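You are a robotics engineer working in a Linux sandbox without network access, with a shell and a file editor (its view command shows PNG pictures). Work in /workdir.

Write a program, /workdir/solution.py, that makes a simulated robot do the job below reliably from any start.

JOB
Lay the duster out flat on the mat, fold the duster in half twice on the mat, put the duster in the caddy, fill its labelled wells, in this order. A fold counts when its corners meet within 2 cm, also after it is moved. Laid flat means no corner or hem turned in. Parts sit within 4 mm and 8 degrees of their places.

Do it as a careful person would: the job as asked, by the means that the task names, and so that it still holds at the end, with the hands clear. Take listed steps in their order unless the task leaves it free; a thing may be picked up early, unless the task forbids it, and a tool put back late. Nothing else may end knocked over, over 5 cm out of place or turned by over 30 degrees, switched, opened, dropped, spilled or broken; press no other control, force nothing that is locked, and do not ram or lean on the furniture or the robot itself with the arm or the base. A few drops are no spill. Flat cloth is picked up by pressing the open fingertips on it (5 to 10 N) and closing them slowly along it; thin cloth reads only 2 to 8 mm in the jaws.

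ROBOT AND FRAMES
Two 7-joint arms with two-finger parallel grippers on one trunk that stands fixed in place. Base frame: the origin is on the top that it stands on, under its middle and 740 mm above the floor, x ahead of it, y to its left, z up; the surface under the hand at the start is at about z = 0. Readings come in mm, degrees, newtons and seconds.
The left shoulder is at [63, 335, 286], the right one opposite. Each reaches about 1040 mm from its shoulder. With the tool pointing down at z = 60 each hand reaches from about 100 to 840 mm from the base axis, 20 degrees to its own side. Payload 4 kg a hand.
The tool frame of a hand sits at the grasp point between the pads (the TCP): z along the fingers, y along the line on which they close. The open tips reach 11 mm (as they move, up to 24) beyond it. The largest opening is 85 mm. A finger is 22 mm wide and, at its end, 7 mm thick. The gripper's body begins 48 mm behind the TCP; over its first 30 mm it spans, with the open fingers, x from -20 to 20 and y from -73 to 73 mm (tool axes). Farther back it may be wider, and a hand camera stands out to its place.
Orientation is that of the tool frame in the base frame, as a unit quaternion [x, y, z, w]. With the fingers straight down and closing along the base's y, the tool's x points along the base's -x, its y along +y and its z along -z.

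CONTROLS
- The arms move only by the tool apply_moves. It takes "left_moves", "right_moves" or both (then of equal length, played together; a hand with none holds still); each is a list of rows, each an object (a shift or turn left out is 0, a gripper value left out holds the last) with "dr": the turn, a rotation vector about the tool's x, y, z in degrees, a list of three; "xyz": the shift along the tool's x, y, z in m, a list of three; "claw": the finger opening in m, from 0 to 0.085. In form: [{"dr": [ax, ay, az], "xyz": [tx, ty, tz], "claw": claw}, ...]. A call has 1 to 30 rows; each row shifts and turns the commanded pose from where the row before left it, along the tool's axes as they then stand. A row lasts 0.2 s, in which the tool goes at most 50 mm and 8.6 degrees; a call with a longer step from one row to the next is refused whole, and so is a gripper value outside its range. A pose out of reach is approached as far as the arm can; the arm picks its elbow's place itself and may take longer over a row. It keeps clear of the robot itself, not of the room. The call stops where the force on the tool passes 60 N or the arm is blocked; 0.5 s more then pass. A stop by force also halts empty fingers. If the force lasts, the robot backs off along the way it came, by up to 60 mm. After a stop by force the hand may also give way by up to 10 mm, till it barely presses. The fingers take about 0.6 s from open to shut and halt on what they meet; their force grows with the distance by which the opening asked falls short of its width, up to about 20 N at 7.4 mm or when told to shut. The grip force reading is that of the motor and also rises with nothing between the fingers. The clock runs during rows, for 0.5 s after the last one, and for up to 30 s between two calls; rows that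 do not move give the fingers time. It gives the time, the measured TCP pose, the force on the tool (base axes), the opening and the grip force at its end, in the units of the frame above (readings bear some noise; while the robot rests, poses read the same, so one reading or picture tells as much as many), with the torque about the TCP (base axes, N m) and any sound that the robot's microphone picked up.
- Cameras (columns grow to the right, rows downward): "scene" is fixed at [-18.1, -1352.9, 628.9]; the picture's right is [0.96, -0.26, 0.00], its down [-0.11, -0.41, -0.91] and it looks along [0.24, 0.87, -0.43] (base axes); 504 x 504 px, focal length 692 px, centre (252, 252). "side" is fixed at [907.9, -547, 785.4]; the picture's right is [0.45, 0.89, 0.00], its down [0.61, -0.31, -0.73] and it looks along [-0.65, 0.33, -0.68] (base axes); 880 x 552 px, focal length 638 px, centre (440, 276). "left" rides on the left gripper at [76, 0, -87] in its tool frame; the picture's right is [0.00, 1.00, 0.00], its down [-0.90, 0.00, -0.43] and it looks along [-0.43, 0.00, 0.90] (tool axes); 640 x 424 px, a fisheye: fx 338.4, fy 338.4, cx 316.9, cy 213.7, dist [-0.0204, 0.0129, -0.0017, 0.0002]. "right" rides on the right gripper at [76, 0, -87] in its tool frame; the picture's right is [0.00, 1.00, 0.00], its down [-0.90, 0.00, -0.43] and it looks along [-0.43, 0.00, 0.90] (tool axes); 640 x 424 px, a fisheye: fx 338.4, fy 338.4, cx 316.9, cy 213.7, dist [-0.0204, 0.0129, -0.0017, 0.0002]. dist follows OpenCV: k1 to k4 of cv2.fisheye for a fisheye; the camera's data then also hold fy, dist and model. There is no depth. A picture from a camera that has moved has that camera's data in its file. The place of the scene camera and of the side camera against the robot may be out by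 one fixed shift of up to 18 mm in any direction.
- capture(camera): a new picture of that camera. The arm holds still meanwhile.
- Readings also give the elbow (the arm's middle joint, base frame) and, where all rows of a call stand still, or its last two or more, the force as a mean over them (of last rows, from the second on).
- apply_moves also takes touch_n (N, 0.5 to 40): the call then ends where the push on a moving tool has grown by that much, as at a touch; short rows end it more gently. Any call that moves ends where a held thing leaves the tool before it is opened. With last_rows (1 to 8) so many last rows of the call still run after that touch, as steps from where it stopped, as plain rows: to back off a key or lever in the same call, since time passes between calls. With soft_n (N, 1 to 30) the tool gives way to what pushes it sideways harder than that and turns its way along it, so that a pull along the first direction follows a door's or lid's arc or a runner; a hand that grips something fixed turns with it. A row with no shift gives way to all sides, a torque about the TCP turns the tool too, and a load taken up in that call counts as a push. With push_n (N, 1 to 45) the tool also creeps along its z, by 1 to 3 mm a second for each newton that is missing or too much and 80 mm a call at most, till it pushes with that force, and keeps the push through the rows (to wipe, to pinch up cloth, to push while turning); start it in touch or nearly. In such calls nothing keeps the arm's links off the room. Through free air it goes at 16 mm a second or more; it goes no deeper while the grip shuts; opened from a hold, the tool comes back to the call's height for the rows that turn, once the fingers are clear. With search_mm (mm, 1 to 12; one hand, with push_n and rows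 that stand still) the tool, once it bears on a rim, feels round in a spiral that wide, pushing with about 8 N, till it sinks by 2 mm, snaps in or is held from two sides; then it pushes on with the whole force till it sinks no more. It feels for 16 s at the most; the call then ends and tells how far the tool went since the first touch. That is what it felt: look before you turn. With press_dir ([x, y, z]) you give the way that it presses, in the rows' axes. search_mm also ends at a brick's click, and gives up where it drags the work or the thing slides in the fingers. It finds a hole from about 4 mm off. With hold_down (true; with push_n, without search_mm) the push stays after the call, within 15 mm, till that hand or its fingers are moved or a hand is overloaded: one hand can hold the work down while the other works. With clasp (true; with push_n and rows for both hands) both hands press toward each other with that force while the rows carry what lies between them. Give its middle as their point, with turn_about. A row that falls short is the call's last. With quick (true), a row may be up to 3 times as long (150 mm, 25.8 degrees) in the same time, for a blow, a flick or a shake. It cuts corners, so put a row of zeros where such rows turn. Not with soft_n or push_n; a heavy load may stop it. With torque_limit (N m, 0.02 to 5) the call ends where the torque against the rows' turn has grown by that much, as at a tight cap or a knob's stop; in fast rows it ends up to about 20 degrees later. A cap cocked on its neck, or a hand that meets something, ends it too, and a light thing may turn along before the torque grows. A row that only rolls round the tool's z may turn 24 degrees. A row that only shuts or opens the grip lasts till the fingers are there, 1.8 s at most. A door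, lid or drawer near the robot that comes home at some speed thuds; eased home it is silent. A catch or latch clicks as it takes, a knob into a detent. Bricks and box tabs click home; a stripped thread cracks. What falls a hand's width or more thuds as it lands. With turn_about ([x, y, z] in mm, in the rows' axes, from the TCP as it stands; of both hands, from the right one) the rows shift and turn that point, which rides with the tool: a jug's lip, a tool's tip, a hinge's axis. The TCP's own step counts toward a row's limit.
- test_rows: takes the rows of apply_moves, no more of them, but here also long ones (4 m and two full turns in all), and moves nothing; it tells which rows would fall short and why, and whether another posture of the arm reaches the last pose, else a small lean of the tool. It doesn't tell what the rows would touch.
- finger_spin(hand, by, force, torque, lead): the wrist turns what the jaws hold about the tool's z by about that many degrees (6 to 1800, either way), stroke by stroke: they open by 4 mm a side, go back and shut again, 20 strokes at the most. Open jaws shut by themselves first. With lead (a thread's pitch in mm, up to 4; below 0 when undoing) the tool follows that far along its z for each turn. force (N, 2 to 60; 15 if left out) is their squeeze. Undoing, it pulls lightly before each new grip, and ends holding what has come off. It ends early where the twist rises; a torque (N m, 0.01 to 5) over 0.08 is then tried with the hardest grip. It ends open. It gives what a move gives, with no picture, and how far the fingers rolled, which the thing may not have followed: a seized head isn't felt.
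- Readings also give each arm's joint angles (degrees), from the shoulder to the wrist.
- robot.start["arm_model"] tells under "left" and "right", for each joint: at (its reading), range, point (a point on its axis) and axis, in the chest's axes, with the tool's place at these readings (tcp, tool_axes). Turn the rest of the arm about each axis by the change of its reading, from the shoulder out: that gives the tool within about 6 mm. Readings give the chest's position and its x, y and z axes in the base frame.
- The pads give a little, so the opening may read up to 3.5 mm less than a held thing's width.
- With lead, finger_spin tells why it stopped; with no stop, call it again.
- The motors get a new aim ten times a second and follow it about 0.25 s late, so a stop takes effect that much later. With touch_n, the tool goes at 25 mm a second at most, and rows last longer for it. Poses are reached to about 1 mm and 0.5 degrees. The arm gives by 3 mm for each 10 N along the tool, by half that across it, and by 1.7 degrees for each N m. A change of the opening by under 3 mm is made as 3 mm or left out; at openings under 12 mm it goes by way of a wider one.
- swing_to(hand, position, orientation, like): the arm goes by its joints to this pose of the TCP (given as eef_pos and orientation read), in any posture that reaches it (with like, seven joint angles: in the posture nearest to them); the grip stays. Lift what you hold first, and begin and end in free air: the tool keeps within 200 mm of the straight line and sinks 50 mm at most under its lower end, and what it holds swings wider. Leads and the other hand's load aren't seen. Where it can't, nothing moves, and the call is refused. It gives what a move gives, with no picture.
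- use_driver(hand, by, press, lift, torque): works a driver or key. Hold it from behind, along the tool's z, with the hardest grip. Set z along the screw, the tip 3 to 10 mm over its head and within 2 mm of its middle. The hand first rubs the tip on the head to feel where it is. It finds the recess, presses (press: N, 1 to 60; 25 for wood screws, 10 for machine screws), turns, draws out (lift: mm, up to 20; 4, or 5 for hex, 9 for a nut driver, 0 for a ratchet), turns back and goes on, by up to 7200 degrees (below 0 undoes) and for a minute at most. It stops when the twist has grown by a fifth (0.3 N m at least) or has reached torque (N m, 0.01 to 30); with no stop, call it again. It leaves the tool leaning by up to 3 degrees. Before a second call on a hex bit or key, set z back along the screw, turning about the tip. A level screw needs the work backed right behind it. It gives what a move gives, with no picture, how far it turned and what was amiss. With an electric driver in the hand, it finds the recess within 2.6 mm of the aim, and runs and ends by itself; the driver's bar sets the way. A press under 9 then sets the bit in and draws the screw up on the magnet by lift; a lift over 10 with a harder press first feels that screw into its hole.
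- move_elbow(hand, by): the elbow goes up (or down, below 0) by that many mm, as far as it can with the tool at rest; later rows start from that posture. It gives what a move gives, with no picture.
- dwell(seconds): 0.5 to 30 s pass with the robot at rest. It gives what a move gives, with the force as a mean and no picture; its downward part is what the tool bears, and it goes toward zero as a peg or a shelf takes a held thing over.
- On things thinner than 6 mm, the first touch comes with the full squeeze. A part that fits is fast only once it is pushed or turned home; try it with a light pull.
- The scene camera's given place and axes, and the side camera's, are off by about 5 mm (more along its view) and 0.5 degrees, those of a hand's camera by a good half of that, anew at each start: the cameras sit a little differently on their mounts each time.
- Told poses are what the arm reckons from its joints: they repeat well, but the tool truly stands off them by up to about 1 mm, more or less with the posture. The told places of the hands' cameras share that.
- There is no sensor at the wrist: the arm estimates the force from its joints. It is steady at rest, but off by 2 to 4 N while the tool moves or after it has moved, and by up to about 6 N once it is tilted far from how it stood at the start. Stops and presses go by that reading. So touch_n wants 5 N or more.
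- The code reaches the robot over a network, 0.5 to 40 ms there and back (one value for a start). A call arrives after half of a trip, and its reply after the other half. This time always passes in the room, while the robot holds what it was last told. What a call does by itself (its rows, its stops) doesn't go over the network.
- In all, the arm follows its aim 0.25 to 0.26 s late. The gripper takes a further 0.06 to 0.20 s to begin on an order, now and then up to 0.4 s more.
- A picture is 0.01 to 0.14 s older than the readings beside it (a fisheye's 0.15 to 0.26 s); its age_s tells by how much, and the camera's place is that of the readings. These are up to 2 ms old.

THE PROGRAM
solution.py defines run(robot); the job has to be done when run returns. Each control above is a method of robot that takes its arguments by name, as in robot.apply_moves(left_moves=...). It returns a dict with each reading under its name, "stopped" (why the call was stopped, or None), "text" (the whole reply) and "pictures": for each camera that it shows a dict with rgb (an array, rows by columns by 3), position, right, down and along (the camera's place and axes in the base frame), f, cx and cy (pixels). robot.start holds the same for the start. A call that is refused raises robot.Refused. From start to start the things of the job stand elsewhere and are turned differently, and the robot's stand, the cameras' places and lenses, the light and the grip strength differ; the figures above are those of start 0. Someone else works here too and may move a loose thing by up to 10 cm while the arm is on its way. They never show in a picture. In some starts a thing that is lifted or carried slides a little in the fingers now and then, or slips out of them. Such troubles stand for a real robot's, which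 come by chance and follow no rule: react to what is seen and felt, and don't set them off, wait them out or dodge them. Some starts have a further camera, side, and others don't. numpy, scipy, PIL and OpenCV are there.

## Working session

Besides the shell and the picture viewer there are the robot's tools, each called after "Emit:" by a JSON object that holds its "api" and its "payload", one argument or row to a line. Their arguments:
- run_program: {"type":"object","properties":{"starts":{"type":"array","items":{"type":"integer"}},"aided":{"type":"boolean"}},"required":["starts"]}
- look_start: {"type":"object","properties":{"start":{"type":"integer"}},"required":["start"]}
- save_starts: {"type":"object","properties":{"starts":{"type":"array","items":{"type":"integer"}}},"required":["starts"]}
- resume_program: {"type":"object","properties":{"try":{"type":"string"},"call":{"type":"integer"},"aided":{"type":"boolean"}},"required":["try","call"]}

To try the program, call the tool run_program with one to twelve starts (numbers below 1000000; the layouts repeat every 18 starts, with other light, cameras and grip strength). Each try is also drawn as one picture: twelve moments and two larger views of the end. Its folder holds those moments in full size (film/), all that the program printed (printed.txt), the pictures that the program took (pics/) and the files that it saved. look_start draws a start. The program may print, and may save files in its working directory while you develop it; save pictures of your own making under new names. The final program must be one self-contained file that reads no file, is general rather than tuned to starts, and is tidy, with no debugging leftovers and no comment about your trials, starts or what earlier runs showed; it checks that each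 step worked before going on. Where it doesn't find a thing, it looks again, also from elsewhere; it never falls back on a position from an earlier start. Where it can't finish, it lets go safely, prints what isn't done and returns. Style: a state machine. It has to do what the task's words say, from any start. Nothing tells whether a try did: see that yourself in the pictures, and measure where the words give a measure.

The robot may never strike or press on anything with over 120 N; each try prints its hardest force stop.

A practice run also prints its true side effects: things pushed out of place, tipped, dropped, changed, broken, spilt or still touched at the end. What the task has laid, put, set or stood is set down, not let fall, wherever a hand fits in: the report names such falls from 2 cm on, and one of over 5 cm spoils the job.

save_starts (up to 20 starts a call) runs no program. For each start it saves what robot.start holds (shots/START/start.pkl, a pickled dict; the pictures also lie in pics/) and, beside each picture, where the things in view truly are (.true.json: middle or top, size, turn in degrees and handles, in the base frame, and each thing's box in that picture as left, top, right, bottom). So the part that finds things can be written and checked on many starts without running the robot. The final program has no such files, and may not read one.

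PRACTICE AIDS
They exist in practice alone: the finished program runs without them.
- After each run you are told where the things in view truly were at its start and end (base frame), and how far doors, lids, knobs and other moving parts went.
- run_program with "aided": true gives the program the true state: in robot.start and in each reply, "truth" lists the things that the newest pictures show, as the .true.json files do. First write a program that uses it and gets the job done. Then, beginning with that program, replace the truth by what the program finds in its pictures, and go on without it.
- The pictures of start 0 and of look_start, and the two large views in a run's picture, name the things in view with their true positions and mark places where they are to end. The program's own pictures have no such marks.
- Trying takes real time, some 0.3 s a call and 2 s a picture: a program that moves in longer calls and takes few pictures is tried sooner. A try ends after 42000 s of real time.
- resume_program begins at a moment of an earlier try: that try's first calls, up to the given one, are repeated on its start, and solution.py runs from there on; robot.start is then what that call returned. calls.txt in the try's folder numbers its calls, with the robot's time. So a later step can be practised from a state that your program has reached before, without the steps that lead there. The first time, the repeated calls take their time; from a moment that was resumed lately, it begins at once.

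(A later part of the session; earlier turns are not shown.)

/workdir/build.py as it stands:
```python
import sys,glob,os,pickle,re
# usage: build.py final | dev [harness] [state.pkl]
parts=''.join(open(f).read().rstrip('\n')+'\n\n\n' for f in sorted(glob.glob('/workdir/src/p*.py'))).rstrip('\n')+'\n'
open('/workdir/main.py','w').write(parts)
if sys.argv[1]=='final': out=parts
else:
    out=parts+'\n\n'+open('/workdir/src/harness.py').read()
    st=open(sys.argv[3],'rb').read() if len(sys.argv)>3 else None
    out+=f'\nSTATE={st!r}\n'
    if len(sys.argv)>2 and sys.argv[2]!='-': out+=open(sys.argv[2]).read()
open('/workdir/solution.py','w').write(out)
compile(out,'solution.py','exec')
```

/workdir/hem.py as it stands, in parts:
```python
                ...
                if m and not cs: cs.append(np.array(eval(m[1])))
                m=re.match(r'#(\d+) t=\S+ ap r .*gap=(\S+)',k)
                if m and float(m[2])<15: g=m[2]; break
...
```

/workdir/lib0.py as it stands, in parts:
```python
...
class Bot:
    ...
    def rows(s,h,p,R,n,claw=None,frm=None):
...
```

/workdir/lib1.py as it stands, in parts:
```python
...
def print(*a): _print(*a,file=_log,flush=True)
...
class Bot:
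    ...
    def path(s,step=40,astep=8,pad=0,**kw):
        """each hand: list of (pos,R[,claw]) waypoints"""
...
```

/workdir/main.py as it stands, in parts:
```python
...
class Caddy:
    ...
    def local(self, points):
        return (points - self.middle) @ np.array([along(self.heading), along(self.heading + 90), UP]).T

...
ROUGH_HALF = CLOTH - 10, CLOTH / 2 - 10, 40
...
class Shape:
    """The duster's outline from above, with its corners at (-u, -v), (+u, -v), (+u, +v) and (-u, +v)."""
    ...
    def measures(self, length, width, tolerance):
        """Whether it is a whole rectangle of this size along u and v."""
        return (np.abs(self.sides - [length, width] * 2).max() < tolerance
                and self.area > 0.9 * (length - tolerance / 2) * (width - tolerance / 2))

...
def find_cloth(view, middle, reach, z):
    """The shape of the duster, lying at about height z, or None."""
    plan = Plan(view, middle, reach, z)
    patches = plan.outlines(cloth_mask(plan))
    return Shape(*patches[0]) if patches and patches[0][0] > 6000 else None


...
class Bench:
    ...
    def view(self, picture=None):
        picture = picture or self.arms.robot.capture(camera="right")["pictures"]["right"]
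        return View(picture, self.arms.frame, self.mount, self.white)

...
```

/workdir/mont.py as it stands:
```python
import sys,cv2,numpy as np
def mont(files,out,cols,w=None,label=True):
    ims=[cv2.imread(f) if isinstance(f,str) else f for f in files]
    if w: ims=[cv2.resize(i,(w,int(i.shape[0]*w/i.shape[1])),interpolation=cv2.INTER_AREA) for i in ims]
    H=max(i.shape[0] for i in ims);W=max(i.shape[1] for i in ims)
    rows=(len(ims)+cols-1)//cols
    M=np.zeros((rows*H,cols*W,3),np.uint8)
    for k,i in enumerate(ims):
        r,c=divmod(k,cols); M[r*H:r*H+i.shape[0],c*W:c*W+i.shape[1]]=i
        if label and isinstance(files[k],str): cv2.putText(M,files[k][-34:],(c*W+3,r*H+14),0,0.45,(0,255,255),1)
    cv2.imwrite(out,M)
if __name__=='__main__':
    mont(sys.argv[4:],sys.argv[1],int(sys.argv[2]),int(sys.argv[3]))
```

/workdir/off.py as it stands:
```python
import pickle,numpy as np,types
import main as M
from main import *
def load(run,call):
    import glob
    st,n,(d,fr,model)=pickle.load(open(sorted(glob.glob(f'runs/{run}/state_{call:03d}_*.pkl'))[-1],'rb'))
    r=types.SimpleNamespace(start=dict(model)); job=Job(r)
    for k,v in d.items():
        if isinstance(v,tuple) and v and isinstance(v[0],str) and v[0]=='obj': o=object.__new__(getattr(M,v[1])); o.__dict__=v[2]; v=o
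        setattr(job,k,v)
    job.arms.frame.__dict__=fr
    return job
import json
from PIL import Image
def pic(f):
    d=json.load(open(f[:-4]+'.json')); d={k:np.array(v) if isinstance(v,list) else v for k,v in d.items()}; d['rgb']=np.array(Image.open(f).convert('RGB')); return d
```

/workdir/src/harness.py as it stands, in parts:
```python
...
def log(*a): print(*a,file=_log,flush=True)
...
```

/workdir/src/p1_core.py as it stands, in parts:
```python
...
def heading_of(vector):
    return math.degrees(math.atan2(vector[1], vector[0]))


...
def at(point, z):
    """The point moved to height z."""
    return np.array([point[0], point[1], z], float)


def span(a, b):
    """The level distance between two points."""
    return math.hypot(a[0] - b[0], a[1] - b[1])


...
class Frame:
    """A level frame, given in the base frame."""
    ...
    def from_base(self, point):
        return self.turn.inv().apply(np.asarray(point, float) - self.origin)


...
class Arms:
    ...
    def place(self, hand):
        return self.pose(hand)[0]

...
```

```bash
cd /workdir && cat src/p4_cloth.py; cat pic.py; python pic.py 161_start76 117; awk '/^#[0-9]/{n=substr($1,2)+0} n>=103&&n<=117' runs/161_start76/log.txt | sed 's/\(left\|right\) joints allow.*//; s/ J=.*\]//' | grep -v '> *$' | cut -c1-170
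```

```text
# ---------------------------------------------------------------- the duster

OUTWARD = np.array([[-1.0, -1, 0], [1, -1, 0], [1, 1, 0], [-1, 1, 0]])      # toward each corner
HALF = CLOTH, CLOTH / 2 - 6, 18                   # the folded duster's length and width, and their tolerance
ROUGH_HALF = CLOTH - 10, CLOTH / 2 - 10, 40
QUARTER = CLOTH / 2 - 2, CLOTH / 2 - 2, 19


class Shape:
    """The duster's outline from above, with its corners at (-u, -v), (+u, -v), (+u, +v) and (-u, +v)."""

    def __init__(self, area, outline):
        self.area, self.outline = area, outline
        turn = wrap(cv2.minAreaRect(outline[:, :2].astype(np.float32))[2], 90)
        diagonals = Rotation.from_euler("z", turn, degrees=True).apply(unit(OUTWARD))
        corners, bluntness = [], []
        for diagonal in diagonals:
            depth = (outline @ diagonal).max() - outline @ diagonal
            corners.append(outline[depth < 1.5].mean(0) + diagonal * 2)
            bluntness.append(np.ptp(outline[depth < 6] @ np.cross(UP, diagonal)))
        self.corners, self.bluntness = np.array(corners), np.array(bluntness)
        self.middle = self.corners.mean(0)
        self.sides = np.linalg.norm(np.roll(self.corners, -1, 0) - self.corners, axis=1)

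    def measures(self, length, width, tolerance):
        """Whether it is a whole rectangle of this size along u and v."""
        return (np.abs(self.sides - [length, width] * 2).max() < tolerance
                and self.area > 0.9 * (length - tolerance / 2) * (width - tolerance / 2))

    def lies_open(self):
        """Whether it lies on the mat in one layer, but for its corners or a ridge."""
        return self.measures(CLOTH, CLOTH, 120) and span(self.middle, (90, 60)) < 110

    def end_at(self, level):
        """The point of the outline that lies farthest toward +u, within a finger's width of a value of v."""
        return np.array([self.outline[np.abs(self.outline[:, 1] - level) < 11, 0].max(), level, 0.0])

    def neighbours(self):
        """Places just inside the two points that look most like the ends of one hem; the right one first."""
        steps = np.linalg.norm(np.roll(self.outline, -1, 0) - self.outline, axis=1)
        marks = np.arange(0, steps.sum(), 3.0)
        points = self.outline[np.searchsorted(np.cumsum(steps), marks)]
        back, ahead = (unit(np.roll(points, shift, 0) - points) for shift in (11, -11))
        angles = np.degrees(np.arccos(np.clip((back * ahead).sum(1), -1, 1)))
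        places = points + unit(back + ahead) * 33
        contour = self.outline[:, :2].astype(np.float32)
        tips = [i for i in np.flatnonzero(angles == ndimage.minimum_filter1d(angles, 21, mode="wrap"))
                if angles[i] < 150 and cv2.pointPolygonTest(contour, places[i, :2].tolist(), True) > 8]

        def cost(pair):
            one, other = pair
            hem = abs(wrap(marks[one] - marks[other], steps.sum()))
            return (np.abs(angles[list(pair)] - 88).sum() + 0.3 * abs(hem - CLOTH)
                    + 0.1 * abs(span(points[one], points[other]) - CLOTH) + 0.04 * (points[one] + points[other])[0])

        pairs = [pair for pair in itertools.combinations(tips, 2) if 150 < span(*places[list(pair)]) < CLOTH - 25]
        return sorted(places[list(min(pairs, key=cost))], key=lambda place: place @ along(115)) if pairs else None


def cloth_mask(plan):
    mask = tidy(is_cloth(plan.rgb), 3)
    return cv2.morphologyEx(mask.astype(np.uint8), cv2.MORPH_CLOSE, np.ones((5, 5), np.uint8)) > 0


def find_cloth(view, middle, reach, z):
    """The shape of the duster, lying at about height z, or None."""
    plan = Plan(view, middle, reach, z)
    patches = plan.outlines(cloth_mask(plan))
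    return Shape(*patches[0]) if patches and patches[0][0] > 6000 else None


def cloth_tip(view, middle, reach, z, heading):
    """The point of the duster near a place that lies farthest toward a heading, or None."""
    plan = Plan(view, middle, reach, z, 0.7)
    patches = [points for area, points in plan.outlines(cloth_mask(plan)) if area > 200]
    if not patches:
        return None
    points = np.vstack(patches)
    tip = points[np.argmax(points @ along(heading))]
    return tip if np.abs(tip - middle)[:2].max() < reach - 3 else None


def across(lean_u, lean_v):
    """Jaws closing along u and the camera toward +v, then leant toward +u and +v."""
    return tip_over(90, lean_v) * down(90, lean_u, 0)


HANGING = down(-10, 28, 175), down(25, 5, 90)      # the left and the right hand, holding the duster up

# The folded duster's way into the tray: its closed corner's place in the tray's frame, and the turn.
INTO_TRAY = (-130, 175, 55, -65), (-66, 118, 65, -85), (-12, 54, 65, -95), (40, -10, 55, -95), (76, -54, 22, -95)

# The second fold turns the strip's end over like a page.  Each entry gives the fingertips' distance along
# the strip from the fold, their height, and how the hand leans toward +u and +v.
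PAGE = {
    "left": [(140, 42, 0, 8), (110, 72, -8, 10), (66, 104, -8, 14), (6, 120, -5, 14),
             (-58, 98, -6, 10), (-113, 55, -6, 8), (-147, 17, -6, 6)],
    "right": [(142, 42, 50, 0), (110, 70, 42, 0), (60, 105, 18, -5), (0, 120, -15, -5),
              (-68, 98, -38, -3), (-123, 55, -43, 0), (-164, 15, -43, 0)],
}
FROM_HEMS = {"left": 152.0, "right": 35.0}


def page_poses(corner, heading, first, last):
    """Both hands' poses on a part of the way over, given the hems' corner that lies still and the strip's heading."""
    return {hand: [by_tips(at(corner + along(heading) * (CLOTH / 2 + ahead) + along(heading + 90) * FROM_HEMS[hand], z),
                           across(*leans)) for ahead, z, *leans in PAGE[hand][first:last]] for hand in HANDS}


def side_by_side(middle, heading, distance, left, right):
    """Poses for the two hands' fingertips on a level line, the right one toward the heading."""
    half = along(heading) * distance / 2
    return by_tips(middle - half, left), by_tips(middle + half, right)


def both(pairs):
    """Pairs of poses as the arguments of a move."""
    return dict(zip(HANDS, map(list, zip(*pairs))))
import sys,re,glob
# pic.py RUN CALL -> file of the capture with that harness number
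def pic(run,call):
    caps=[(int(m[1]),m[2]) for m in (re.match(r'#(\d+) capture (\w+)',l) for l in open(f'runs/{run}/log.txt')) if m]
    fs=[f for f in sorted(glob.glob(f'runs/{run}/pics/*.png')) if '/000_' not in f]
    return fs[[c for c,_ in caps].index(int(call))]
if __name__=='__main__': print(*[pic(sys.argv[1],c) for c in sys.argv[2:]])
runs/161_start76/pics/146_right.png
#103 t=208.2 ap l [ -4.  249.8 167.5] F=[-0.6 -0.  -1.1] gap=0.0 
#103 t=208.2 ap r [131.9  19.7 148.3] F=[0.6 0.5 0.1] gap=0.0 
      own [[-103, -131, 3], [257, -132, 1], [261, 226, 1], [-99, 225, 3]] D 509/509 open 1.0 top 9.0
#104 t=210.3 ap l [-74.1 268.7 299.4] F=[ 0.6  0.6 -0.2] gap=85.1 
#104 t=210.3 ap r [ 87.3  -9.1 378.2] F=[0.7 2.3 0.5] gap=85.1 
#105 capture right own [[-103, -131, 3], [257, -132, 1], [261, 226, 1], [-99, 225, 3]] D 509/509 open 1.0 top 9.0
   cloth [[-97, -130], [259, -131], [263, 223], [-92, 222]] sides [355.1 353.1 355.  352. ] area 0.961 blunt [15.6 17.  18.4 14.1]
== fold_once after call 105 rt=516 cpu=12
#106 t=213.4 ap l [-54.5 103.6 189.7] F=[-2.2  1.5  0.4] gap=36.1 
#106 t=213.4 ap r [230.2  44.7 170.2] F=[-0.6 -0.1  1.1] gap=36.1 
#107 t=214.3 ap l [-54.7 103.6 189.6] F=[-2.3  1.6  0.5] gap=36.1 
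#107 t=214.3 ap r [230.   44.8 170.4] F=[-0.6 -0.   1.1] gap=36.1 
#108 t=215.8 ap l [-71.6  43.8  29.3] F=[-2.3  1.9  0.6] gap=36.1 
#108 t=215.8 ap r [228.4  43.1  29.3] F=[-0.   1.8  0.5] gap=36.1 
#109 t=229.9 ap l [-70.1  43.6  27.6] F=[0.1 0.9 5.5] gap=2.7 
#109 t=229.9 ap r [228.1  43.6  27.6] F=[0.6 0.9 4.2] gap=2.3 
      own [[-109, -106, 3], [252, -117, 1], [261, 207, 1], [-100, 207, 4]] D 485/485 open 0.9 top 16.0
#110 t=231.2 ap l [-70.5  44.1  28.6] F=[-0.6 -0.  -0.5] gap=2.7 
#110 t=231.2 ap r [228.   43.6  29.4] F=[-0.5  1.2  0.9] gap=2.3 
      own [[-111, -104, 4], [250, -120, 1], [260, 206, 1], [-100, 207, 3]] D 484/484 open 0.91 top 18.0
#111 t=232.3 ap l [-50.4  43.1  84.3] F=[-1.   0.6 -0.1] gap=2.7 
#111 t=232.3 ap r [246.9  43.5  85. ] F=[-0.1  1.8 -0.5] gap=2.3 
      own [[-95, -73, 3], [264, -91, 1], [282, 186, 1], [-78, 187, 3]] D 458/458 open 0.77 top 74.0
#112 t=234.9 ap l [-47.   43.8 218.8] F=[-0.7  2.  -0.9] gap=2.7 
#112 t=234.9 ap r [251.2  44.9 219.2] F=[-0.2 -0.4 -0.9] gap=2.3 
      own [[-96, 37, 66], [257, 46, 30], [290, 52, 32], [-69, 38, 25]] D 386/388 open 0.11 top 208.0
#113 t=239.2 ap l [-67.5 207.4  36.5] F=[-0.5  0.5  0.3] gap=2.7 
#113 t=239.2 ap r [228.7 207.7  35.6] F=[0.6 0.7 0.6] gap=2.3 
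      own [[-120, 81, 5], [239, 42, 4], [268, 50, 1], [-93, 46, 3]] D 389/389 open 0.52 top 25.0
#114 t=240.6 ap l [-67.7 207.4  36.5] F=[-1.1  0.4 -0.1] gap=36.5 
#114 t=240.6 ap r [229.  206.6  35.2] F=[0.8 0.8 0. ] gap=36.5 
      own [[-120, 81, 5], [239, 42, 4], [268, 50, 1], [-93, 45, 3]] D 389/389 open 0.53 top 29.0
#115 t=241.5 ap l [-67.1 206.7 126.4] F=[-1.   0.6 -0.3] gap=36.9 
#115 t=241.5 ap r [229.7 206.6 124.8] F=[ 0.8  0.4 -0.4] gap=36.5 
      own [[-120, 81, 5], [239, 42, 4], [268, 50, 1], [-93, 45, 3]] D 389/389 open 0.56 top 26.0
#116 t=244.6 ap l [-73.3 268.9 300.3] F=[-0.3  0.4 -0.7] gap=84.7 
#116 t=244.6 ap r [ 85.8  81.  228.9] F=[-0.1  0.9  1.4] gap=85.1 
#117 capture right own [[-120, 81, 5], [239, 42, 4], [268, 50, 1], [-93, 45, 3]] D 389/389 open 0.56 top 26.0
```

View /workdir/runs/161_start76/pics/146_right.png

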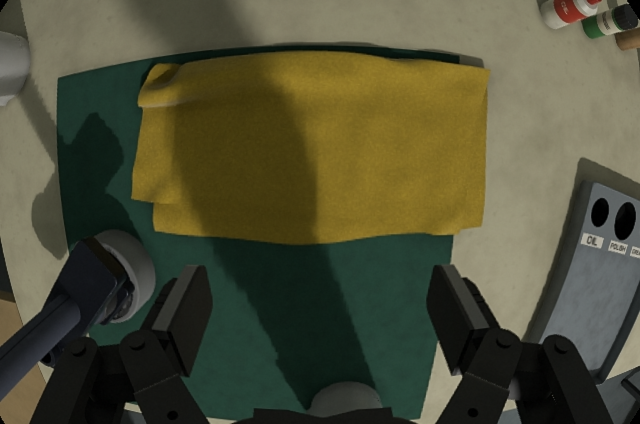

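```bash
cd /workdir && cat f1.py; python f1.py 151 161
```

```text
import sys,re,glob,numpy as np
f=lambda a:str(np.round(a).astype(int).tolist()).replace(' ','')
for d in sorted(sum((glob.glob(f'runs/{a}_*') if '_' not in a else ['runs/'+a] for a in sys.argv[1:]),[])):
    on=False; out=[]; c=None; g=[]; last=''
    for l in open(d+'/log.txt'):
        if l.startswith('== fold_once'): on=True; out.append('flat'+f(c)+' seen'+last)
        elif l.startswith('==') and on: break
        m=re.match(r' +cloth (\[\[.*\]\]) sides',l)
        if m: last=f(np.array(eval(m[1]))-c[:,:2])
        m=re.search(r'gap=(\S+)',l)
        if m and on and float(m[1])<12 and len(g)<4: g.append(m[1])
        m=re.search(r'own (\[\[.*\]\]) D.*top (\S+)',l)
        if m:
            c=np.array(eval(m[1]))
            if on and np.linalg.norm(c[0]-c[3])<150 and 'capture' not in l: out.append(f"top{m[2][:-2]} A-D{f(c[0]-c[3])} B-C{f(c[1]-c[2])} u{c[:,0].mean():.0f}")
    print(d[5:],out[:1][0] if out else '','\n    ',g,' | '.join(out[1:3]+out[-1:]))
151_start45 flat[[-101,-127,10],[257,-124,2],[259,233,1],[-100,223,3]] seen[[1,-1],[-1,1],[0,-2],[7,0]] 
     ['2.4', '1.5', '2.4', '2.0'] top209 A-D[-11,-23,4] B-C[-14,-9,1] u106 | top26 A-D[-11,-6,8] B-C[-10,-6,4] u82 | top18 A-D[-10,-7,8] B-C[-10,-6,4] u82
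151_start46 flat[[-98,-134,3],[260,-133,1],[261,224,1],[-98,219,3]] seen[[4,1],[0,3],[0,0],[4,0]] 
     ['2.6', '1.9', '2.6', '1.9'] top209 A-D[-9,-4,-3] B-C[-9,-11,0] u101 | top27 A-D[-8,-7,1] B-C[-7,-9,2] u83 | top18 A-D[-8,-9,1] B-C[-7,-9,2] u83
151_start47 flat[[-102,-132,4],[257,-132,1],[259,223,1],[-100,223,3]] seen[[4,3],[0,3],[0,1],[5,0]] 
     ['2.3', '2.1', '2.3', '2.1'] top209 A-D[-9,-8,0] B-C[-8,-12,0] u102 | top26 A-D[-9,-6,3] B-C[-7,-7,2] u80 | top18 A-D[-8,-5,3] B-C[-7,-8,2] u80
151_start48 flat[[-100,-134,4],[259,-130,1],[260,228,1],[-100,222,3]] seen[[3,2],[0,2],[1,-2],[5,0]] 
     ['2.3', '2.1', '2.3', '2.1'] top209 A-D[-12,-6,0] B-C[-9,-13,0] u102 | top26 A-D[-8,-7,2] B-C[-8,-8,1] u81 | top17 A-D[-8,-7,2] B-C[-8,-8,1] u81
151_start49 flat[[-93,-132,3],[260,-131,2],[263,226,1],[-95,222,4]] seen[[1,3],[-1,2],[-1,-1],[3,0]] 
     ['2.1', '2.4', '2.1', '2.4'] top209 A-D[-15,-6,0] B-C[-9,-6,0] u104 | top26 A-D[-10,-9,1] B-C[-7,-7,5] u81 | top18 A-D[-10,-9,1] B-C[-7,-7,5] u81
151_start50 flat[[-95,-132,3],[261,-134,1],[262,223,1],[-95,220,3]] seen[[1,1],[-2,2],[0,-1],[2,0]] 
     ['2.4', '2.0', '2.4', '2.0'] top209 A-D[-12,-8,1] B-C[-9,-14,-1] u106 | top27 A-D[-8,-7,2] B-C[-8,-10,2] u83 | top18 A-D[-8,-8,2] B-C[-8,-10,2] u83
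151_start51 flat[[-98,-132,4],[260,-129,1],[262,226,1],[-98,223,4]] seen[[0,1],[-2,0],[0,-2],[3,-1]] 
     ['2.3', '2.1', '2.3', '2.1'] top208 A-D[-11,-7,2] B-C[-11,-8,-3] u106 | top25 A-D[-8,-6,0] B-C[-10,-8,2] u84 | top18 A-D[-8,-6,0] B-C[-10,-8,2] u84
151_start52 flat[[-102,-136,5],[257,-131,1],[255,226,1],[-104,218,4]] seen[[5,2],[0,2],[3,-1],[7,0]] 
     ['2.4', '1.9', '2.4', '1.9'] top209 A-D[-11,-10,-3] B-C[-11,-12,-2] u102 | top26 A-D[-7,-10,1] B-C[-8,-9,1] u79 | top18 A-D[-7,-10,1] B-C[-8,-9,1] u79
151_start53 flat[[-95,-130,3],[262,-130,1],[262,226,1],[-95,223,8]] seen[[2,0],[-4,0],[-2,-5],[1,-1]] 
     ['1.9', '1.9', '1.9', '1.9'] top209 A-D[-10,-15,-3] B-C[-6,-13,0] u105 | top25 A-D[-7,-9,0] B-C[-6,-8,1] u84 | top18 A-D[-7,-9,0] B-C[-6,-8,1] u84
151_start54 flat[[-98,-128,8],[256,-126,1],[257,230,2],[-102,226,4]] seen[[2,0],[0,2],[0,-1],[3,-1]] 
     ['2.8', '2.3', '2.8', '2.3'] top208 A-D[-10,-9,0] B-C[-4,-11,-1] u106 | top27 A-D[-6,-6,7] B-C[-4,-7,2] u82 | top16 A-D[-6,-6,7] B-C[-4,-7,2] u82
151_start55 flat[[-98,-136,5],[260,-132,1],[262,223,2],[-93,221,4]] seen[[0,1],[-2,0],[-2,-1],[2,-3]] 
     ['2.4', '1.9', '2.4', '1.9'] top208 A-D[-2,-11,-1] B-C[-42,-23,6] u98 | top27 A-D[-3,-9,2] B-C[-22,-10,2] u82 | top25 A-D[-2,-8,2] B-C[-22,-10,2] u82
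151_start56 flat[[-96,-132,3],[260,-130,1],[261,224,1],[-98,224,6]] seen[[2,2],[-1,2],[-1,0],[3,0]] 
     ['2.3', '2.3', '2.3', '2.3'] top208 A-D[-8,-24,1] B-C[-5,-12,0] u104 | top26 A-D[-6,-11,0] B-C[-4,-8,1] u80 | top18 A-D[-5,-12,0] B-C[-6,-8,1] u80
161_start66 flat[[-99,-123,6],[255,-129,1],[258,226,1],[-98,231,3]] seen[[2,2],[0,2],[1,-1],[5,1]] 
     ['2.5', '1.9', '2.5', '1.9'] top210 A-D[-10,-4,-1] B-C[-8,-12,-3] u104 | top28 A-D[-5,-8,1] B-C[-6,-11,1] u81 | top18 A-D[-5,-8,1] B-C[-6,-10,1] u81
161_start67 flat[[-100,-134,3],[260,-133,1],[261,224,1],[-98,221,3]] seen[[4,2],[-1,2],[0,-1],[4,-1]] 
     ['2.0', '2.0', '2.0', '2.0'] top209 A-D[-12,-7,1] B-C[-9,-16,0] u104 | top27 A-D[-9,-8,1] B-C[-7,-10,1] u83 | top17 A-D[-8,-8,1] B-C[-6,-11,1] u84
161_start68 flat[[-98,-134,3],[259,-132,3],[260,226,1],[-98,223,4]] seen[[2,2],[-2,3],[-2,0],[2,0]] 
     ['2.4', '1.9', '2.4', '1.9'] top210 A-D[-8,-12,0] B-C[-5,-2,-3] u105 | top26 A-D[-7,-10,1] B-C[-6,-9,0] u86 | top17 A-D[-7,-10,1] B-C[-6,-9,0] u86
161_start69 flat[[-97,-132,3],[260,-131,1],[260,225,1],[-93,223,6]] seen[[4,2],[1,1],[3,-2],[5,-1]] 
     ['4.0', '2.3', '2.3', '2.3'] top209 A-D[-11,-16,7] B-C[-9,-8,1] u100 | top25 A-D[-11,0,2] B-C[-9,-6,1] u80 | top18 A-D[-10,0,2] B-C[-9,-7,2] u78
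161_start70 flat[[-93,-134,3],[262,-133,1],[266,223,1],[-92,221,4]] seen[[0,1],[-2,0],[-2,-2],[2,-2]] 
     ['2.4', '1.9', '2.4', '1.9'] top208 A-D[-10,-12,1] B-C[-8,-11,-3] u106 | top26 A-D[-7,-7,2] B-C[-8,-10,1] u83 | top18 A-D[-6,-8,1] B-C[-8,-10,1] u84
161_start71 flat[[-97,-134,5],[260,-132,1],[262,225,1],[-98,222,4]] seen[[1,1],[-1,2],[-2,-2],[3,-2]] 
     ['2.5', '2.0', '2.5', '2.0'] top210 A-D[-6,-7,-1] B-C[-10,-16,0] u104 | top27 A-D[-2,-6,2] B-C[-7,-7,1] u85 | top18 A-D[-2,-6,2] B-C[-6,-6,1] u84
161_start72 flat[[-98,-131,3],[260,-132,1],[264,224,1],[-96,225,3]] seen[[1,0],[-2,0],[-1,-2],[3,-2]] 
     ['2.5', '2.0', '2.5', '2.0'] top209 A-D[-22,-3,-1] B-C[-7,-16,1] u107 | top29 A-D[-10,-18,1] B-C[-8,-11,1] u82 | top19 A-D[-10,-18,1] B-C[-8,-11,1] u83
161_start73 flat[[-101,-131,9],[256,-130,1],[257,224,1],[-102,225,4]] seen[[3,0],[2,2],[2,0],[6,-1]] 
     ['1.9', '1.9', '1.9', '1.9'] top209 A-D[-7,-11,-3] B-C[-8,-10,-3] u100 | top26 A-D[-7,-7,6] B-C[-5,-9,1] u80 | top18 A-D[-7,-7,6] B-C[-5,-9,1] u80
161_start74 flat[[-96,-132,3],[261,-132,1],[263,222,1],[-94,224,7]] seen[[1,2],[-3,2],[-3,-1],[0,0]] 
     ['2.3', '2.3', '2.3', '2.3'] top209 A-D[-10,-15,-1] B-C[-7,-11,1] u104 | top26 A-D[-7,-10,2] B-C[-6,-8,1] u84 | top19 A-D[-7,-10,1] B-C[-6,-8,1] u84
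161_start75 flat[[-98,-132,3],[258,-132,1],[261,226,1],[-98,221,3]] seen[[1,1],[-2,1],[-1,-3],[3,-2]] 
     ['2.3', '2.0', '2.3', '2.0'] top209 A-D[-8,2,-1] B-C[-10,-16,-1] u104 | top26 A-D[-8,-9,0] B-C[-9,-7,2] u84 | top18 A-D[-8,-9,0] B-C[-9,-8,2] u84
161_start76 flat[[-103,-131,3],[257,-132,1],[261,226,1],[-99,225,3]] seen[[6,1],[2,1],[2,-3],[7,-3]] 
     ['2.7', '2.3', '2.7', '2.3'] top208 A-D[-27,-1,41] B-C[-33,-6,-2] u96 | top25 A-D[-27,35,2] B-C[-29,-8,3] u74 | top26 A-D[-27,36,2] B-C[-29,-8,3] u74
161_start77 flat[[-94,-134,6],[260,-130,1],[263,228,1],[-97,221,4]] seen[[0,0],[-2,1],[-1,-3],[3,-1]] 
     ['2.6', '1.9', '2.6', '1.9'] top208 A-D[-11,-11,2] B-C[-7,-15,0] u106 | top25 A-D[-7,-6,4] B-C[-8,-7,2] u83 | top18 A-D[-6,-7,4] B-C[-8,-7,3] u84
```

```bash
cd /workdir && cat > f2.py <<'E'
import sys,re,glob,numpy as np
f=lambda a:str(np.round(a).astype(int).tolist()).replace(' ','')
for d in sorted(sum((glob.glob(f'runs/{a}_*') if '_' not in a else ['runs/'+a] for a in sys.argv[1:]),[])):
    on=False; c=None; rows=[]; t0=0
    for l in open(d+'/log.txt'):
        if l.startswith('== fold_once'): on=True; c0=c
        elif l.startswith('==') and on: break
        m=re.match(r'#\d+ t=(\S+) \w+ (\w) \[(.*?)\] F=\[(.*?)\] gap=(\S+)',l)
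        if m:
            t=float(m[1])
            if on and m[2]=='l': rows.append(dict(dt=t-t0,l=m))
            elif on and rows: rows[-1]['r']=m
            t0=t
        m=re.search(r'own (\[\[.*\]\]) D.*top (\S+)',l)
        if m:
            c=np.array(eval(m[1]))
            if on and rows: rows[-1]['c']=c
    if not on: continue
    p=[r for i,r in enumerate(rows) if float(r['l'][5])<12 and float(rows[i-1]['l'][5])>20]
    if not p: continue
    r=p[-1]
    print(d[5:],len(p),f"dt{r['dt']:.0f}",r['l'][5],r['r'][5],'z',r['l'][3].split()[2],'F',r['l'][4].split()[2],f((r['c']-c0)[:,:2]),'A-D',f((c[0]-c[3])[:2]),'B-C',f((c[1]-c[2])[:2]))
E
python f2.py 151 161
```

```text
151_start45 2 dt8 2.4 2.0 z 27.7 F 7.2 [[-7,23],[-4,15],[-2,-17],[-3,-21]] A-D [-10,-7] B-C [-10,-6]
151_start46 1 dt4 2.6 1.9 z 27.5 F 6.2 [[-2,18],[2,18],[1,-18],[0,-18]] A-D [-8,-9] B-C [-7,-9]
151_start47 1 dt7 2.3 2.1 z 27.8 F 5.5 [[-3,16],[0,16],[1,-14],[0,-19]] A-D [-8,-5] B-C [-7,-8]
151_start48 1 dt4 2.3 2.1 z 27.6 F 5.3 [[-1,16],[1,17],[0,-19],[0,-22]] A-D [-8,-7] B-C [-8,-8]
151_start49 1 dt13 2.1 2.4 z 27.6 F 5. [[-5,17],[2,18],[1,-17],[2,-20]] A-D [-10,-9] B-C [-7,-7]
151_start50 1 dt4 2.4 2.0 z 27.8 F 5.7 [[-3,17],[0,19],[3,-17],[0,-18]] A-D [-8,-8] B-C [-8,-10]
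151_start51 1 dt13 2.3 2.1 z 27.6 F 6. [[-2,15],[1,17],[1,-15],[0,-17]] A-D [-8,-6] B-C [-10,-8]
151_start52 1 dt9 2.4 1.9 z 27.5 F 6. [[-1,17],[0,19],[3,-19],[2,-19]] A-D [-7,-10] B-C [-8,-9]
151_start53 1 dt18 1.9 1.9 z 27.8 F 3.2 [[-4,15],[0,16],[1,-18],[0,-19]] A-D [-7,-9] B-C [-6,-8]
151_start54 1 dt11 2.8 2.3 z 27.8 F 5.6 [[-4,16],[1,18],[0,-17],[0,-21]] A-D [-6,-6] B-C [-4,-7]
151_start55 1 dt4 2.4 1.9 z 27.6 F 5.9 [[-4,16],[0,10],[5,-29],[0,-24]] A-D [-2,-8] B-C [-22,-10]
151_start56 1 dt4 2.3 2.3 z 27.6 F 5.6 [[-5,17],[0,17],[0,-17],[0,-21]] A-D [-5,-12] B-C [-6,-8]
161_start66 1 dt4 2.5 1.9 z 27.5 F 4.6 [[-7,17],[-3,12],[3,-19],[1,-20]] A-D [-5,-8] B-C [-6,-10]
161_start67 1 dt18 2.0 2.0 z 27.6 F 6.6 [[-3,17],[0,16],[0,-17],[0,-22]] A-D [-8,-8] B-C [-6,-11]
161_start68 1 dt4 2.4 1.9 z 27.5 F 7.5 [[-2,17],[2,20],[1,-19],[-1,-21]] A-D [-7,-10] B-C [-6,-9]
161_start69 1 dt8 4.0 2.3 z 28. F 5.7 [[-5,12],[0,14],[2,-17],[-3,-18]] A-D [-10,0] B-C [-9,-7]
161_start70 1 dt4 2.4 1.9 z 27.5 F 5.3 [[-5,17],[0,14],[1,-17],[0,-22]] A-D [-6,-8] B-C [-8,-10]
161_start71 1 dt9 2.5 2.0 z 27.8 F 4.2 [[-1,17],[2,19],[0,-18],[0,-20]] A-D [-2,-6] B-C [-6,-6]
161_start72 1 dt9 2.5 2.0 z 28. F 3.9 [[-3,19],[0,19],[0,-18],[0,-20]] A-D [-10,-18] B-C [-8,-11]
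161_start73 1 dt14 1.9 1.9 z 27.7 F 4.9 [[-3,17],[1,16],[-1,-16],[-1,-22]] A-D [-7,-7] B-C [-5,-9]
161_start74 1 dt4 2.3 2.3 z 27.6 F 4.8 [[-3,19],[1,17],[1,-17],[-1,-18]] A-D [-7,-10] B-C [-6,-8]
161_start75 1 dt10 2.3 2.0 z 27.8 F 5.7 [[-2,16],[1,17],[1,-17],[1,-17]] A-D [-8,-9] B-C [-9,-8]
161_start76 1 dt14 2.7 2.3 z 27.6 F 5.5 [[-6,25],[-5,15],[0,-19],[-1,-18]] A-D [-27,36] B-C [-29,-8]
161_start77 1 dt4 2.6 1.9 z 28. F 4.8 [[-4,17],[2,18],[0,-16],[-1,-17]] A-D [-6,-7] B-C [-8,-7]
```

```bash
cd /workdir && python pic.py 161_start75 119 122 131; awk '/^#[0-9]/{n=substr($1,2)+0} n>=135&&n<=185' runs/161_start75/log.txt | sed 's/\(left\|right\) joints allow.*//; s/ J=.*\]//' | grep -v '> *$' | grep -v ' ap l \|lying\|standing\| sw ' | cut -c1-150 | head -60; python mont.py a.png 2 640 $(python pic.py 161_start75 119 131)
```

```text
runs/161_start75/pics/147_right.png runs/161_start75/pics/151_right.png runs/161_start75/pics/161_right.png
#135 capture right own [[426, 34, 6], [441, 39, 8], [442, 22, 11], [435, 28, 5]] D 20/21 open 0.27 top 37.0
#136 t=282.0 ap r [219.3   5.9 368.5] F=[ 1.2  0.2 -1.3] gap=84.8 
#137 capture right own [[426, 34, 6], [441, 39, 8], [442, 22, 11], [435, 28, 5]] D 20/21 open 0.27 top 37.0
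#138 t=285.3 ap r [383.  -15.6 264.1] F=[ 0.4 -0.2  0. ] gap=84.8 
#139 capture right own [[426, 34, 6], [441, 39, 8], [442, 22, 11], [435, 28, 5]] D 20/21 open 0.27 top 37.0
#140 t=291.2 ap r [279.1 -22.7 398.4] F=[ 1.7 -0.1  0.3] gap=84.8 
#141 capture right own [[426, 34, 6], [441, 39, 8], [442, 22, 11], [435, 28, 5]] D 20/21 open 0.27 top 37.0
   cloth [[491, -145], [661, -87], [612, 75], [429, 33]] sides [179.9 168.7 188.3 188.6] area 0.254 blunt [17.9 13.4 34.4 14.3]
#143 t=296.6 ap r [519.3 -85.  256.9] F=[0.1 1.8 0.7] gap=84.8 
#144 capture right own [[426, 34, 6], [441, 39, 8], [442, 22, 11], [435, 28, 5]] D 20/21 open 0.27 top 37.0
   cloth [[489, -145], [657, -84], [604, 81], [428, 34]] sides [179.3 174.1 182.5 189.7] area 0.252 blunt [14.3 13.4 29.1 14.3]
== put_in after call 145 rt=1037 cpu=13
#146 t=299.9 ap r [399.9  -9.7 198.3] F=[-0.   1.   0.7] gap=84.8 
#147 capture right own [[426, 34, 6], [441, 39, 8], [442, 22, 11], [435, 28, 5]] D 20/21 open 0.27 top 37.0
#148 t=302.8 ap r [635.8 -84.4  37.6] F=[1.6 2.1 1.1] gap=51.5 
      own [[426, 34, 6], [441, 38, 8], [443, 21, 11], [436, 27, 5]] D 21/22 open 0.27 top 37.0
#149 t=306.2 ap r [628.3 -60.7  31.3] F=[ 1.1 -2.5  6.9] gap=7.9 
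      own [[421, 47, 5], [436, 51, 8], [438, 31, 11], [430, 40, 5]] D 23/24 open 0.26 top 38.0
#150 t=307.0 ap r [623.2 -72.4  40.6] F=[-0.8  0.1 -0.8] gap=5.9 
      own [[426, 49, 5], [442, 52, 8], [444, 31, 11], [436, 41, 5]] D 25/26 open 0.26 top 39.0
#151 t=308.2 ap r [623.2 -72.5  41.9] F=[-0.5  0.4 -2.4] gap=25.1 
#152 t=309.9 ap r [628.3 -86.3 120.5] F=[0.4 1.3 0.7] gap=25.1 
      own [[426, 49, 5], [442, 52, 8], [444, 31, 11], [436, 41, 5]] D 25/26 open 0.27 top 39.0
#153 t=312.6 ap r [520.3 -69.2 228.5] F=[ 1.6  1.4 -0.4] gap=84.8 
#154 capture right own [[426, 49, 5], [442, 52, 8], [444, 31, 11], [436, 41, 5]] D 25/26 open 0.27 top 39.0
      true caddy [511.2   9.2  13. ] tilt 0
   cloth [[481, -137], [656, -86], [610, 84], [428, 48]] sides [182.2 176.2 185.  193. ] area 0.258 blunt [12.5 13.9 30.  12.5]
!! TROUBLE the duster does not lie folded in the tray
== recover after call 154 rt=1117 cpu=14
#155 t=314.3 ap r [520.5 -69.1 228.2] F=[ 1.6  1.4 -0.4] gap=84.8 
#156 t=315.0 ap r [520.5 -69.1 228.2] F=[ 1.6  1.4 -0.4] gap=84.8 
#157 t=319.6 ap r [378.4 222.8 280.5] F=[0.5 1.1 1.1] gap=84.8 
#158 capture right own [[426, 49, 5], [442, 52, 8], [444, 31, 11], [436, 41, 5]] D 25/26 open 0.27 top 39.0
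#159 t=324.2 ap r [219.1   5.2 368.4] F=[ 0.3  1.8 -0.9] gap=84.8 
#160 capture right own [[426, 49, 5], [442, 52, 8], [444, 31, 11], [436, 41, 5]] D 25/26 open 0.27 top 39.0
#161 t=327.3 ap r [383.2 -14.5 263.6] F=[0.1 1.1 1.2] gap=84.8 
#163 capture right own [[426, 49, 5], [442, 52, 8], [444, 31, 11], [436, 41, 5]] D 25/26 open 0.27 top 39.0
#164 t=336.0 ap r [278.6 -23.2 398.4] F=[ 0.4  2.  -1. ] gap=84.8 
#165 capture right own [[426, 49, 5], [442, 52, 8], [444, 31, 11], [436, 41, 5]] D 25/26 open 0.27 top 39.0
   cloth [[483, -134], [661, -88], [618, 77], [429, 48]] sides [183.8 170.2 191.1 189.6] area 0.261 blunt [20.6 16.6 37.2 13. ]
#166 t=338.3 ap r [518.5 -80.7 256.9] F=[-1.6  1.8 -0.4] gap=84.8 
#167 capture right own [[426, 49, 5], [442, 52, 8], [444, 31, 11], [436, 41, 5]] D 25/26 open 0.27 top 39.0
   cloth [[481, -136], [656, -86], [611, 84], [428, 49]] sides [181.9 175.3 186.3 192.4] area 0.258 blunt [13.9 13.9 29.2 12.5]
== put_in after call 168 rt=1145 cpu=17
#169 t=341.9 ap r [391.5   3.  198.9] F=[1.8 2.1 0.8] gap=84.8 
#170 capture right own [[426, 49, 5], [442, 52, 8], [444, 31, 11], [436, 41, 5]] D 25/26 open 0.27 top 39.0
#171 t=345.0 ap r [637.2 -87.   40.9] F=[ 1.6 -1.3  4. ] gap=54.5 
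      own [[424, 55, 5], [439, 59, 8], [441, 38, 11], [433, 48, 5]] D 24/25 open 0.27 top 39.0
#172 t=348.3 ap r [629.1 -60.6  36.7] F=[ 2.5 -2.1  4. ] gap=23.1 
      own [[407, 81, 5], [424, 84, 8], [427, 62, 11], [416, 73, 5]] D 27/28 open 0.27 top 39.0
#173 t=349.2 ap r [616.7 -51.4  46.4] F=[0.3 3.8 5. ] gap=0.0 
      own [[400, 86, 5], [416, 90, 8], [421, 69, 11], [410, 79, 5]] D 27/28 open 0.27 top 39.0
!! TROUBLE the right hand has no cloth
== recover after call 173 rt=1189 cpu=17
#174 t=350.7 ap r [617.2 -50.9  49. ] F=[-0.4  2.8  5.1] gap=22.4 
      own [[404, 82, 5], [421, 86, 8], [424, 64, 11], [414, 76, 5]] D 27/28 open 0.27 top 39.0
#175 t=352.2 ap r [617.3 -52.5 179.3] F=[-1.6  2.6  0.4] gap=22.1 
      own [[404, 82, 5], [421, 86, 8], [424, 64, 11], [414, 74, 5]] D 27/28 open 0.27 top 39.0
#176 t=355.2 ap r [377.7 222.4 281.3] F=[ 2.7  0.7 -0.9] gap=85.1 
#178 capture right own [[404, 82, 5], [421, 86, 8], [424, 64, 11], [414, 74, 5]] D 27/28 open 0.27 top 39.0
```

View /workdir/a.png

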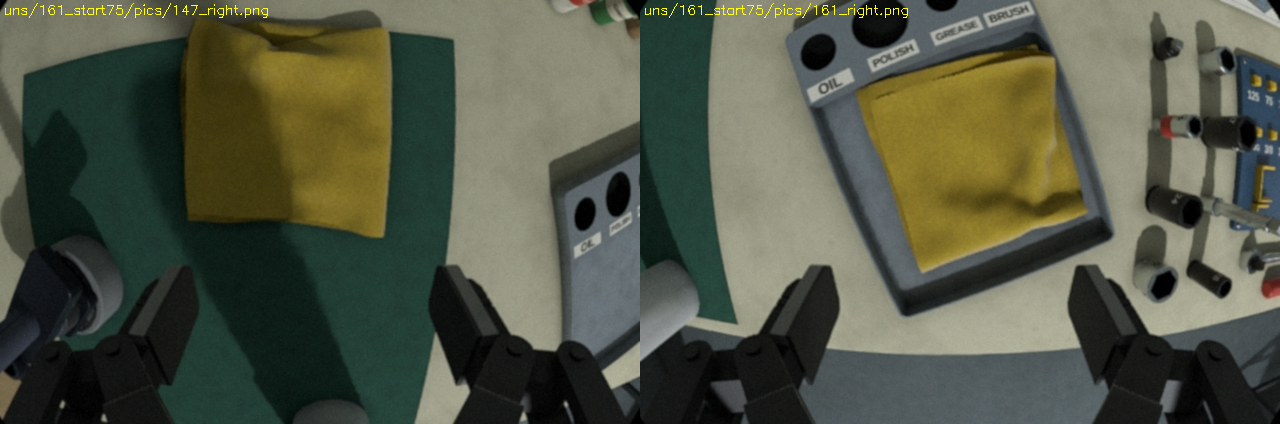

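```bash
cd /workdir && cat > f3.py <<'E'
from off import *
import sys,glob,re
from pic import pic as picf
f=lambda a:str(np.round(a).astype(int).tolist()).replace(' ','')
for d in sorted(sum((glob.glob(f'runs/{a}_*') if '_' not in a else ['runs/'+a] for a in sys.argv[1:]),[])):
    on=False; caps=[]; Ds=[]; gaps=[]
    for l in open(d+'/log.txt'):
        if l.startswith('== put_in') : on=True; n0=int(l.split()[4]); Ds=[D]
        elif l.startswith('==') and on: n1=int(l.split()[4]) if len(l.split())>4 else n0; break
        m=re.search(r' D (\S+)/(\S+) .*top (\d+)',l)
        if m:
            D=m[2]; top=m[3]
            if on and 'capture' not in l: Ds.append(D)
        m=re.match(r'#(\d+) capture',l)
        if m and on: caps.append(int(m[1]))
        m=re.search(r' r .*gap=(\S+)',l)
        if m and on and float(m[1])<20: gaps.append(m[1])
    if not on: continue
    job=load(d[5:],n1); v=job.view(pic(picf(d[5:],caps[-1])))
    s=find_cloth(v,job.caddy.place(0,30),250,5); L=job.caddy.local(s.outline)
    print(d[5:],f'h{job.caddy.heading:.0f}','ahead',f([L[:,0].min(),L[:,0].max()]),'left',f([L[:,1].min(),L[:,1].max()]),'top',top,'D',' '.join(Ds),'gaps',' '.join(gaps))
E
python f3.py 151 161
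```

```text
151_start45 h-1 ahead [-88,99] left [-86,103] top 29 D 13 13 13 12 12 12 12 gaps 5.6 4.4 4.4 4.4
151_start46 h-9 ahead [-92,97] left [-97,98] top 31 D 13 14 12 11 12 12 13 gaps 7.7 5.1 5.1 5.1
151_start47 h7 ahead [-91,98] left [-85,104] top 28 D 11 11 10 10 11 11 12 gaps 4.0 3.6 3.6 3.6
151_start48 h3 ahead [-88,99] left [-96,97] top 29 D 13 13 12 12 11 11 11 gaps 8.1 4.4 4.4 4.4
151_start49 h-3 ahead [-86,102] left [-93,99] top 29 D 13 13 13 12 11 11 12 gaps 7.3 3.8 3.8 3.8
151_start50 h5 ahead [-90,100] left [-93,99] top 33 D 13 13 12 11 10 10 10 gaps 6.8 4.0 4.0 4.0
151_start51 h-4 ahead [-85,102] left [-100,99] top 27 D 12 11 11 10 10 10 9 gaps 3.9 3.9 3.9 3.9
151_start52 h9 ahead [-88,98] left [-87,102] top 33 D 14 14 13 12 13 11 13 gaps 7.2 5.6 5.6 5.6
151_start53 h-19 ahead [-88,98] left [-92,97] top 34 D 14 13 12 12 11 11 12 gaps 4.8 3.5 3.5 3.5
151_start54 h2 ahead [-83,100] left [-87,101] top 35 D 11 11 12 11 13 14 15 gaps 3.9 3.9 3.9 3.9
151_start55 h-3 ahead [-86,103] left [-86,106] top 38 D 11 11 15 15 15 15 16 gaps 3.6 3.6 3.6 3.6
151_start56 h-1 ahead [-88,97] left [-85,100] top 37 D 14 13 14 13 11 13 13 14 gaps 8.1 6.0 6.0 5.6
161_start66 h4 ahead [-83,101] left [-85,103] top 35 D 14 14 13 11 11 13 13 14 gaps 6.5 4.0 4.0 4.0
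161_start67 h-3 ahead [-83,103] left [-95,99] top 34 D 14 14 15 15 15 14 15 gaps 7.3 3.6 3.6 3.6
161_start68 h5 ahead [-88,100] left [-83,112] top 35 D 17 16 16 17 16 16 16 gaps 10.8 10.5 10.5 10.5
161_start69 h-4 ahead [-85,108] left [-90,100] top 28 D 13 13 13 13 13 14 13 gaps 7.2 4.0 4.0 4.0
161_start70 h9 ahead [-92,102] left [-112,99] top 33 D 15 15 15 10 10 10 10 12 gaps 7.2 3.6 3.6 3.6
161_start71 h-20 ahead [-86,101] left [-87,99] top 34 D 9 10 8 8 10 11 11 gaps 6.0 5.5 5.2 5.2
161_start72 h3 ahead [-92,99] left [-89,112] top 33 D 23 24 23 22 18 19 18 gaps 10.1 10.1 10.4 10.4
161_start73 h-3 ahead [-98,98] left [-95,112] top 31 D 16 16 16 16 16 15 15 16 gaps 9.1 8.9 8.9 8.9
161_start74 h-1 ahead [-90,97] left [-87,107] top 37 D 11 11 11 10 11 11 11 11 gaps 11.5 10.3 10.3 10.3
161_start75 h21 ahead [-79,121] left [-86,111] top 37 D 11 11 11 20 20 21 21 21 gaps 6.9 3.6 3.3 3.6
161_start77 h2 ahead [-90,107] left [-88,101] top 29 D 14 14 13 12 10 8 8 8 gaps 6.7 3.5 3.5 3.5
```

```bash
cd /workdir && cat > f4.py <<'E'
from off import *
import sys,glob,re,os
from pic import pic as picf
f=lambda a:str(np.round(a).astype(int).tolist()).replace(' ','')
out=[]
for d in sorted(sum((glob.glob(f'runs/{a}_*') for a in range(125,162)),[])):
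    if not os.path.exists(d+'/log.txt'): continue
    on=False; cap=None; n1=None
    for l in open(d+'/log.txt'):
        if l.startswith('== fold_once') : on=True; n0=int(l.split()[4]); cap=None
        elif l.startswith('==') and on:
            if cap: break
            on=False
        m=re.match(r'#(\d+) capture right own (\[\[.*\]\]) D',l)
        if m and on: cap=int(m[1]); c=np.array(eval(m[2]))
    if not cap: continue
    try:
        job=load(d[5:],n0); v=job.view(pic(picf(d[5:],cap))); s=find_cloth(v,at([90,135],0),300,5)
    except Exception as e: continue
    out.append((d[5:],cap,c,s.area,s.outline))
pickle.dump(out,open('fold1.pkl','wb')); print(len(out))
E
python f4.py; cat > f5.py <<'E'
from off import *
f=lambda a:str(np.round(a).astype(int).tolist()).replace(' ','')
R=[]
for d,cap,c,area,o in pickle.load(open('fold1.pkl','rb')):
    s=Shape(area,o)
    if not s.measures(*ROUGH_HALF): continue
    h=heading_of(s.corners[1]+s.corners[2]-s.corners[0]-s.corners[3]); F=Frame(s.middle,h); L=F.from_base(o)
    near=L[L[:,1]<-25]; hem=np.ptp(near[:,0])
    W=[np.ptp(L[np.abs(L[:,0]-u)<20,1]) for u in(-120,0,120)]
    K=F.from_base(s.corners)
    notch=[(K[0,0]-near[:,0].min(),K[0,1]-L[L[:,0]<-120,1].min()),(near[:,0].max()-K[1,0],K[1,1]-L[L[:,0]>120,1].min())]
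    e=max(span(c[0],c[3]),span(c[1],c[2]))
    R.append((e,f"{d} A-D{f((c[0]-c[3])[:2])} B-C{f((c[1]-c[2])[:2])} hem{hem:.0f} W{f(W)} sides{f(s.sides)} notch{f(notch)} ar{area/3.6**2/10:.0f}",hem,W,notch,s.sides))
R.sort(key=lambda r:r[0])
G=[r for r in R if r[0]<16]; print(len(R),len(G))
for k in (2,3,4,5): a=np.array([r[k] for r in G]); print(f(a.min(0)),f(np.median(a,0)),f(a.max(0)))
for r in R:
    if r[0]>=16: print(round(r[0]),r[1])
E
python f5.py
```

```text
67
66 59
362 367 374
[177,178,178] [179,181,181] [182,182,183]
[[0,0],[4,2]] [[1,1],[6,4]] [[3,5],[10,10]]
[355,168,356,175] [360,180,365,177] [368,182,370,180]
19 143_start9 A-D[-15,-12] B-C[-10,-15] hem368 W[182,181,176] sides[358,154,356,178] notch[[1,1],[10,4]] ar484
19 141_start1 A-D[-4,-19] B-C[-5,-9] hem365 W[175,179,183] sides[359,182,362,170] notch[[0,0],[6,2]] ar484
21 161_start72 A-D[-10,-18] B-C[-8,-11] hem368 W[180,181,181] sides[359,181,368,177] notch[[0,1],[8,3]] ar494
24 151_start55 A-D[-2,-8] B-C[-22,-10] hem364 W[177,179,184] sides[362,167,366,177] notch[[0,0],[3,14]] ar486
30 141_start6 A-D[-23,-19] B-C[-6,-9] hem365 W[177,180,183] sides[359,180,366,178] notch[[0,1],[6,4]] ar491
37 144_start36 A-D[-27,26] B-C[-27,-10] hem381 W[183,194,181] sides[364,170,363,169] notch[[16,17],[1,12]] ar515
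45 161_start76 A-D[-27,36] B-C[-29,-8] hem384 W[182,193,181] sides[358,172,360,176] notch[[25,5],[1,8]] ar519
```

```bash
cd /workdir && cat r3.sh r2.sh r4.sh; cat x5.py; sed -n 104,114p runs/161_start76/calls.txt | cut -c1-100; python f2.py 144_start36 141_start6
```

```text
# r3.sh extra RUN CALL
python build.py dev $1 $(ls runs/$2/state_$(printf %03d $3)_*.pkl | tail -1)
# build for a fold-2 resume: r2.sh RUN CALL [stop]
python build.py dev - $(ls runs/$1/state_$(printf %03d $2)_*.pkl | tail -1) && sed -i "s/^STOP=None/STOP=\"${3:-put_in}\"/" solution.py
# r4.sh RUN CALL STATE STOP : resume, with recovery allowed
python build.py dev - runs/$1/state_$(printf %03d $2)_$3.pkl && sed -i "s/^STOP=None; FIRST=None; NOREC=True/STOP=\"${4:-none}\"; FIRST=None; NOREC=False/" solution.py
# force two aborted lifts
STOP='fold_twice'; NOREC=False
_mv=Arms.move; _n=[0]
def _move(self,**k):
    global PLEAT
    r=_mv(self,**k); PLEAT=1.75,3.5
    if sys._getframe(1).f_code.co_name=='fold_once' and k.get('step')==25 and 'rest' not in k:
        _n[0]+=1
        if _n[0]<=2: PLEAT=9,10
    return r
Arms.move=_move
104 210.3 s apply_moves
105 210.3 s capture
106 213.4 s apply_moves
107 214.3 s apply_moves
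108 215.8 s apply_moves
109 229.9 s apply_moves
110 231.2 s apply_moves
111 232.3 s apply_moves
112 234.9 s apply_moves
113 239.2 s apply_moves
114 240.6 s apply_moves
141_start6 1 dt3 2.3 1.9 z 27.5 F 5.6 [[-3,17],[2,18],[3,-19],[0,-17]] A-D [-23,-19] B-C [-6,-9]
144_start36 1 dt13 2.7 2.1 z 27.8 F 6.3 [[-4,15],[0,14],[3,-20],[2,-14]] A-D [-27,26] B-C [-27,-10]
```

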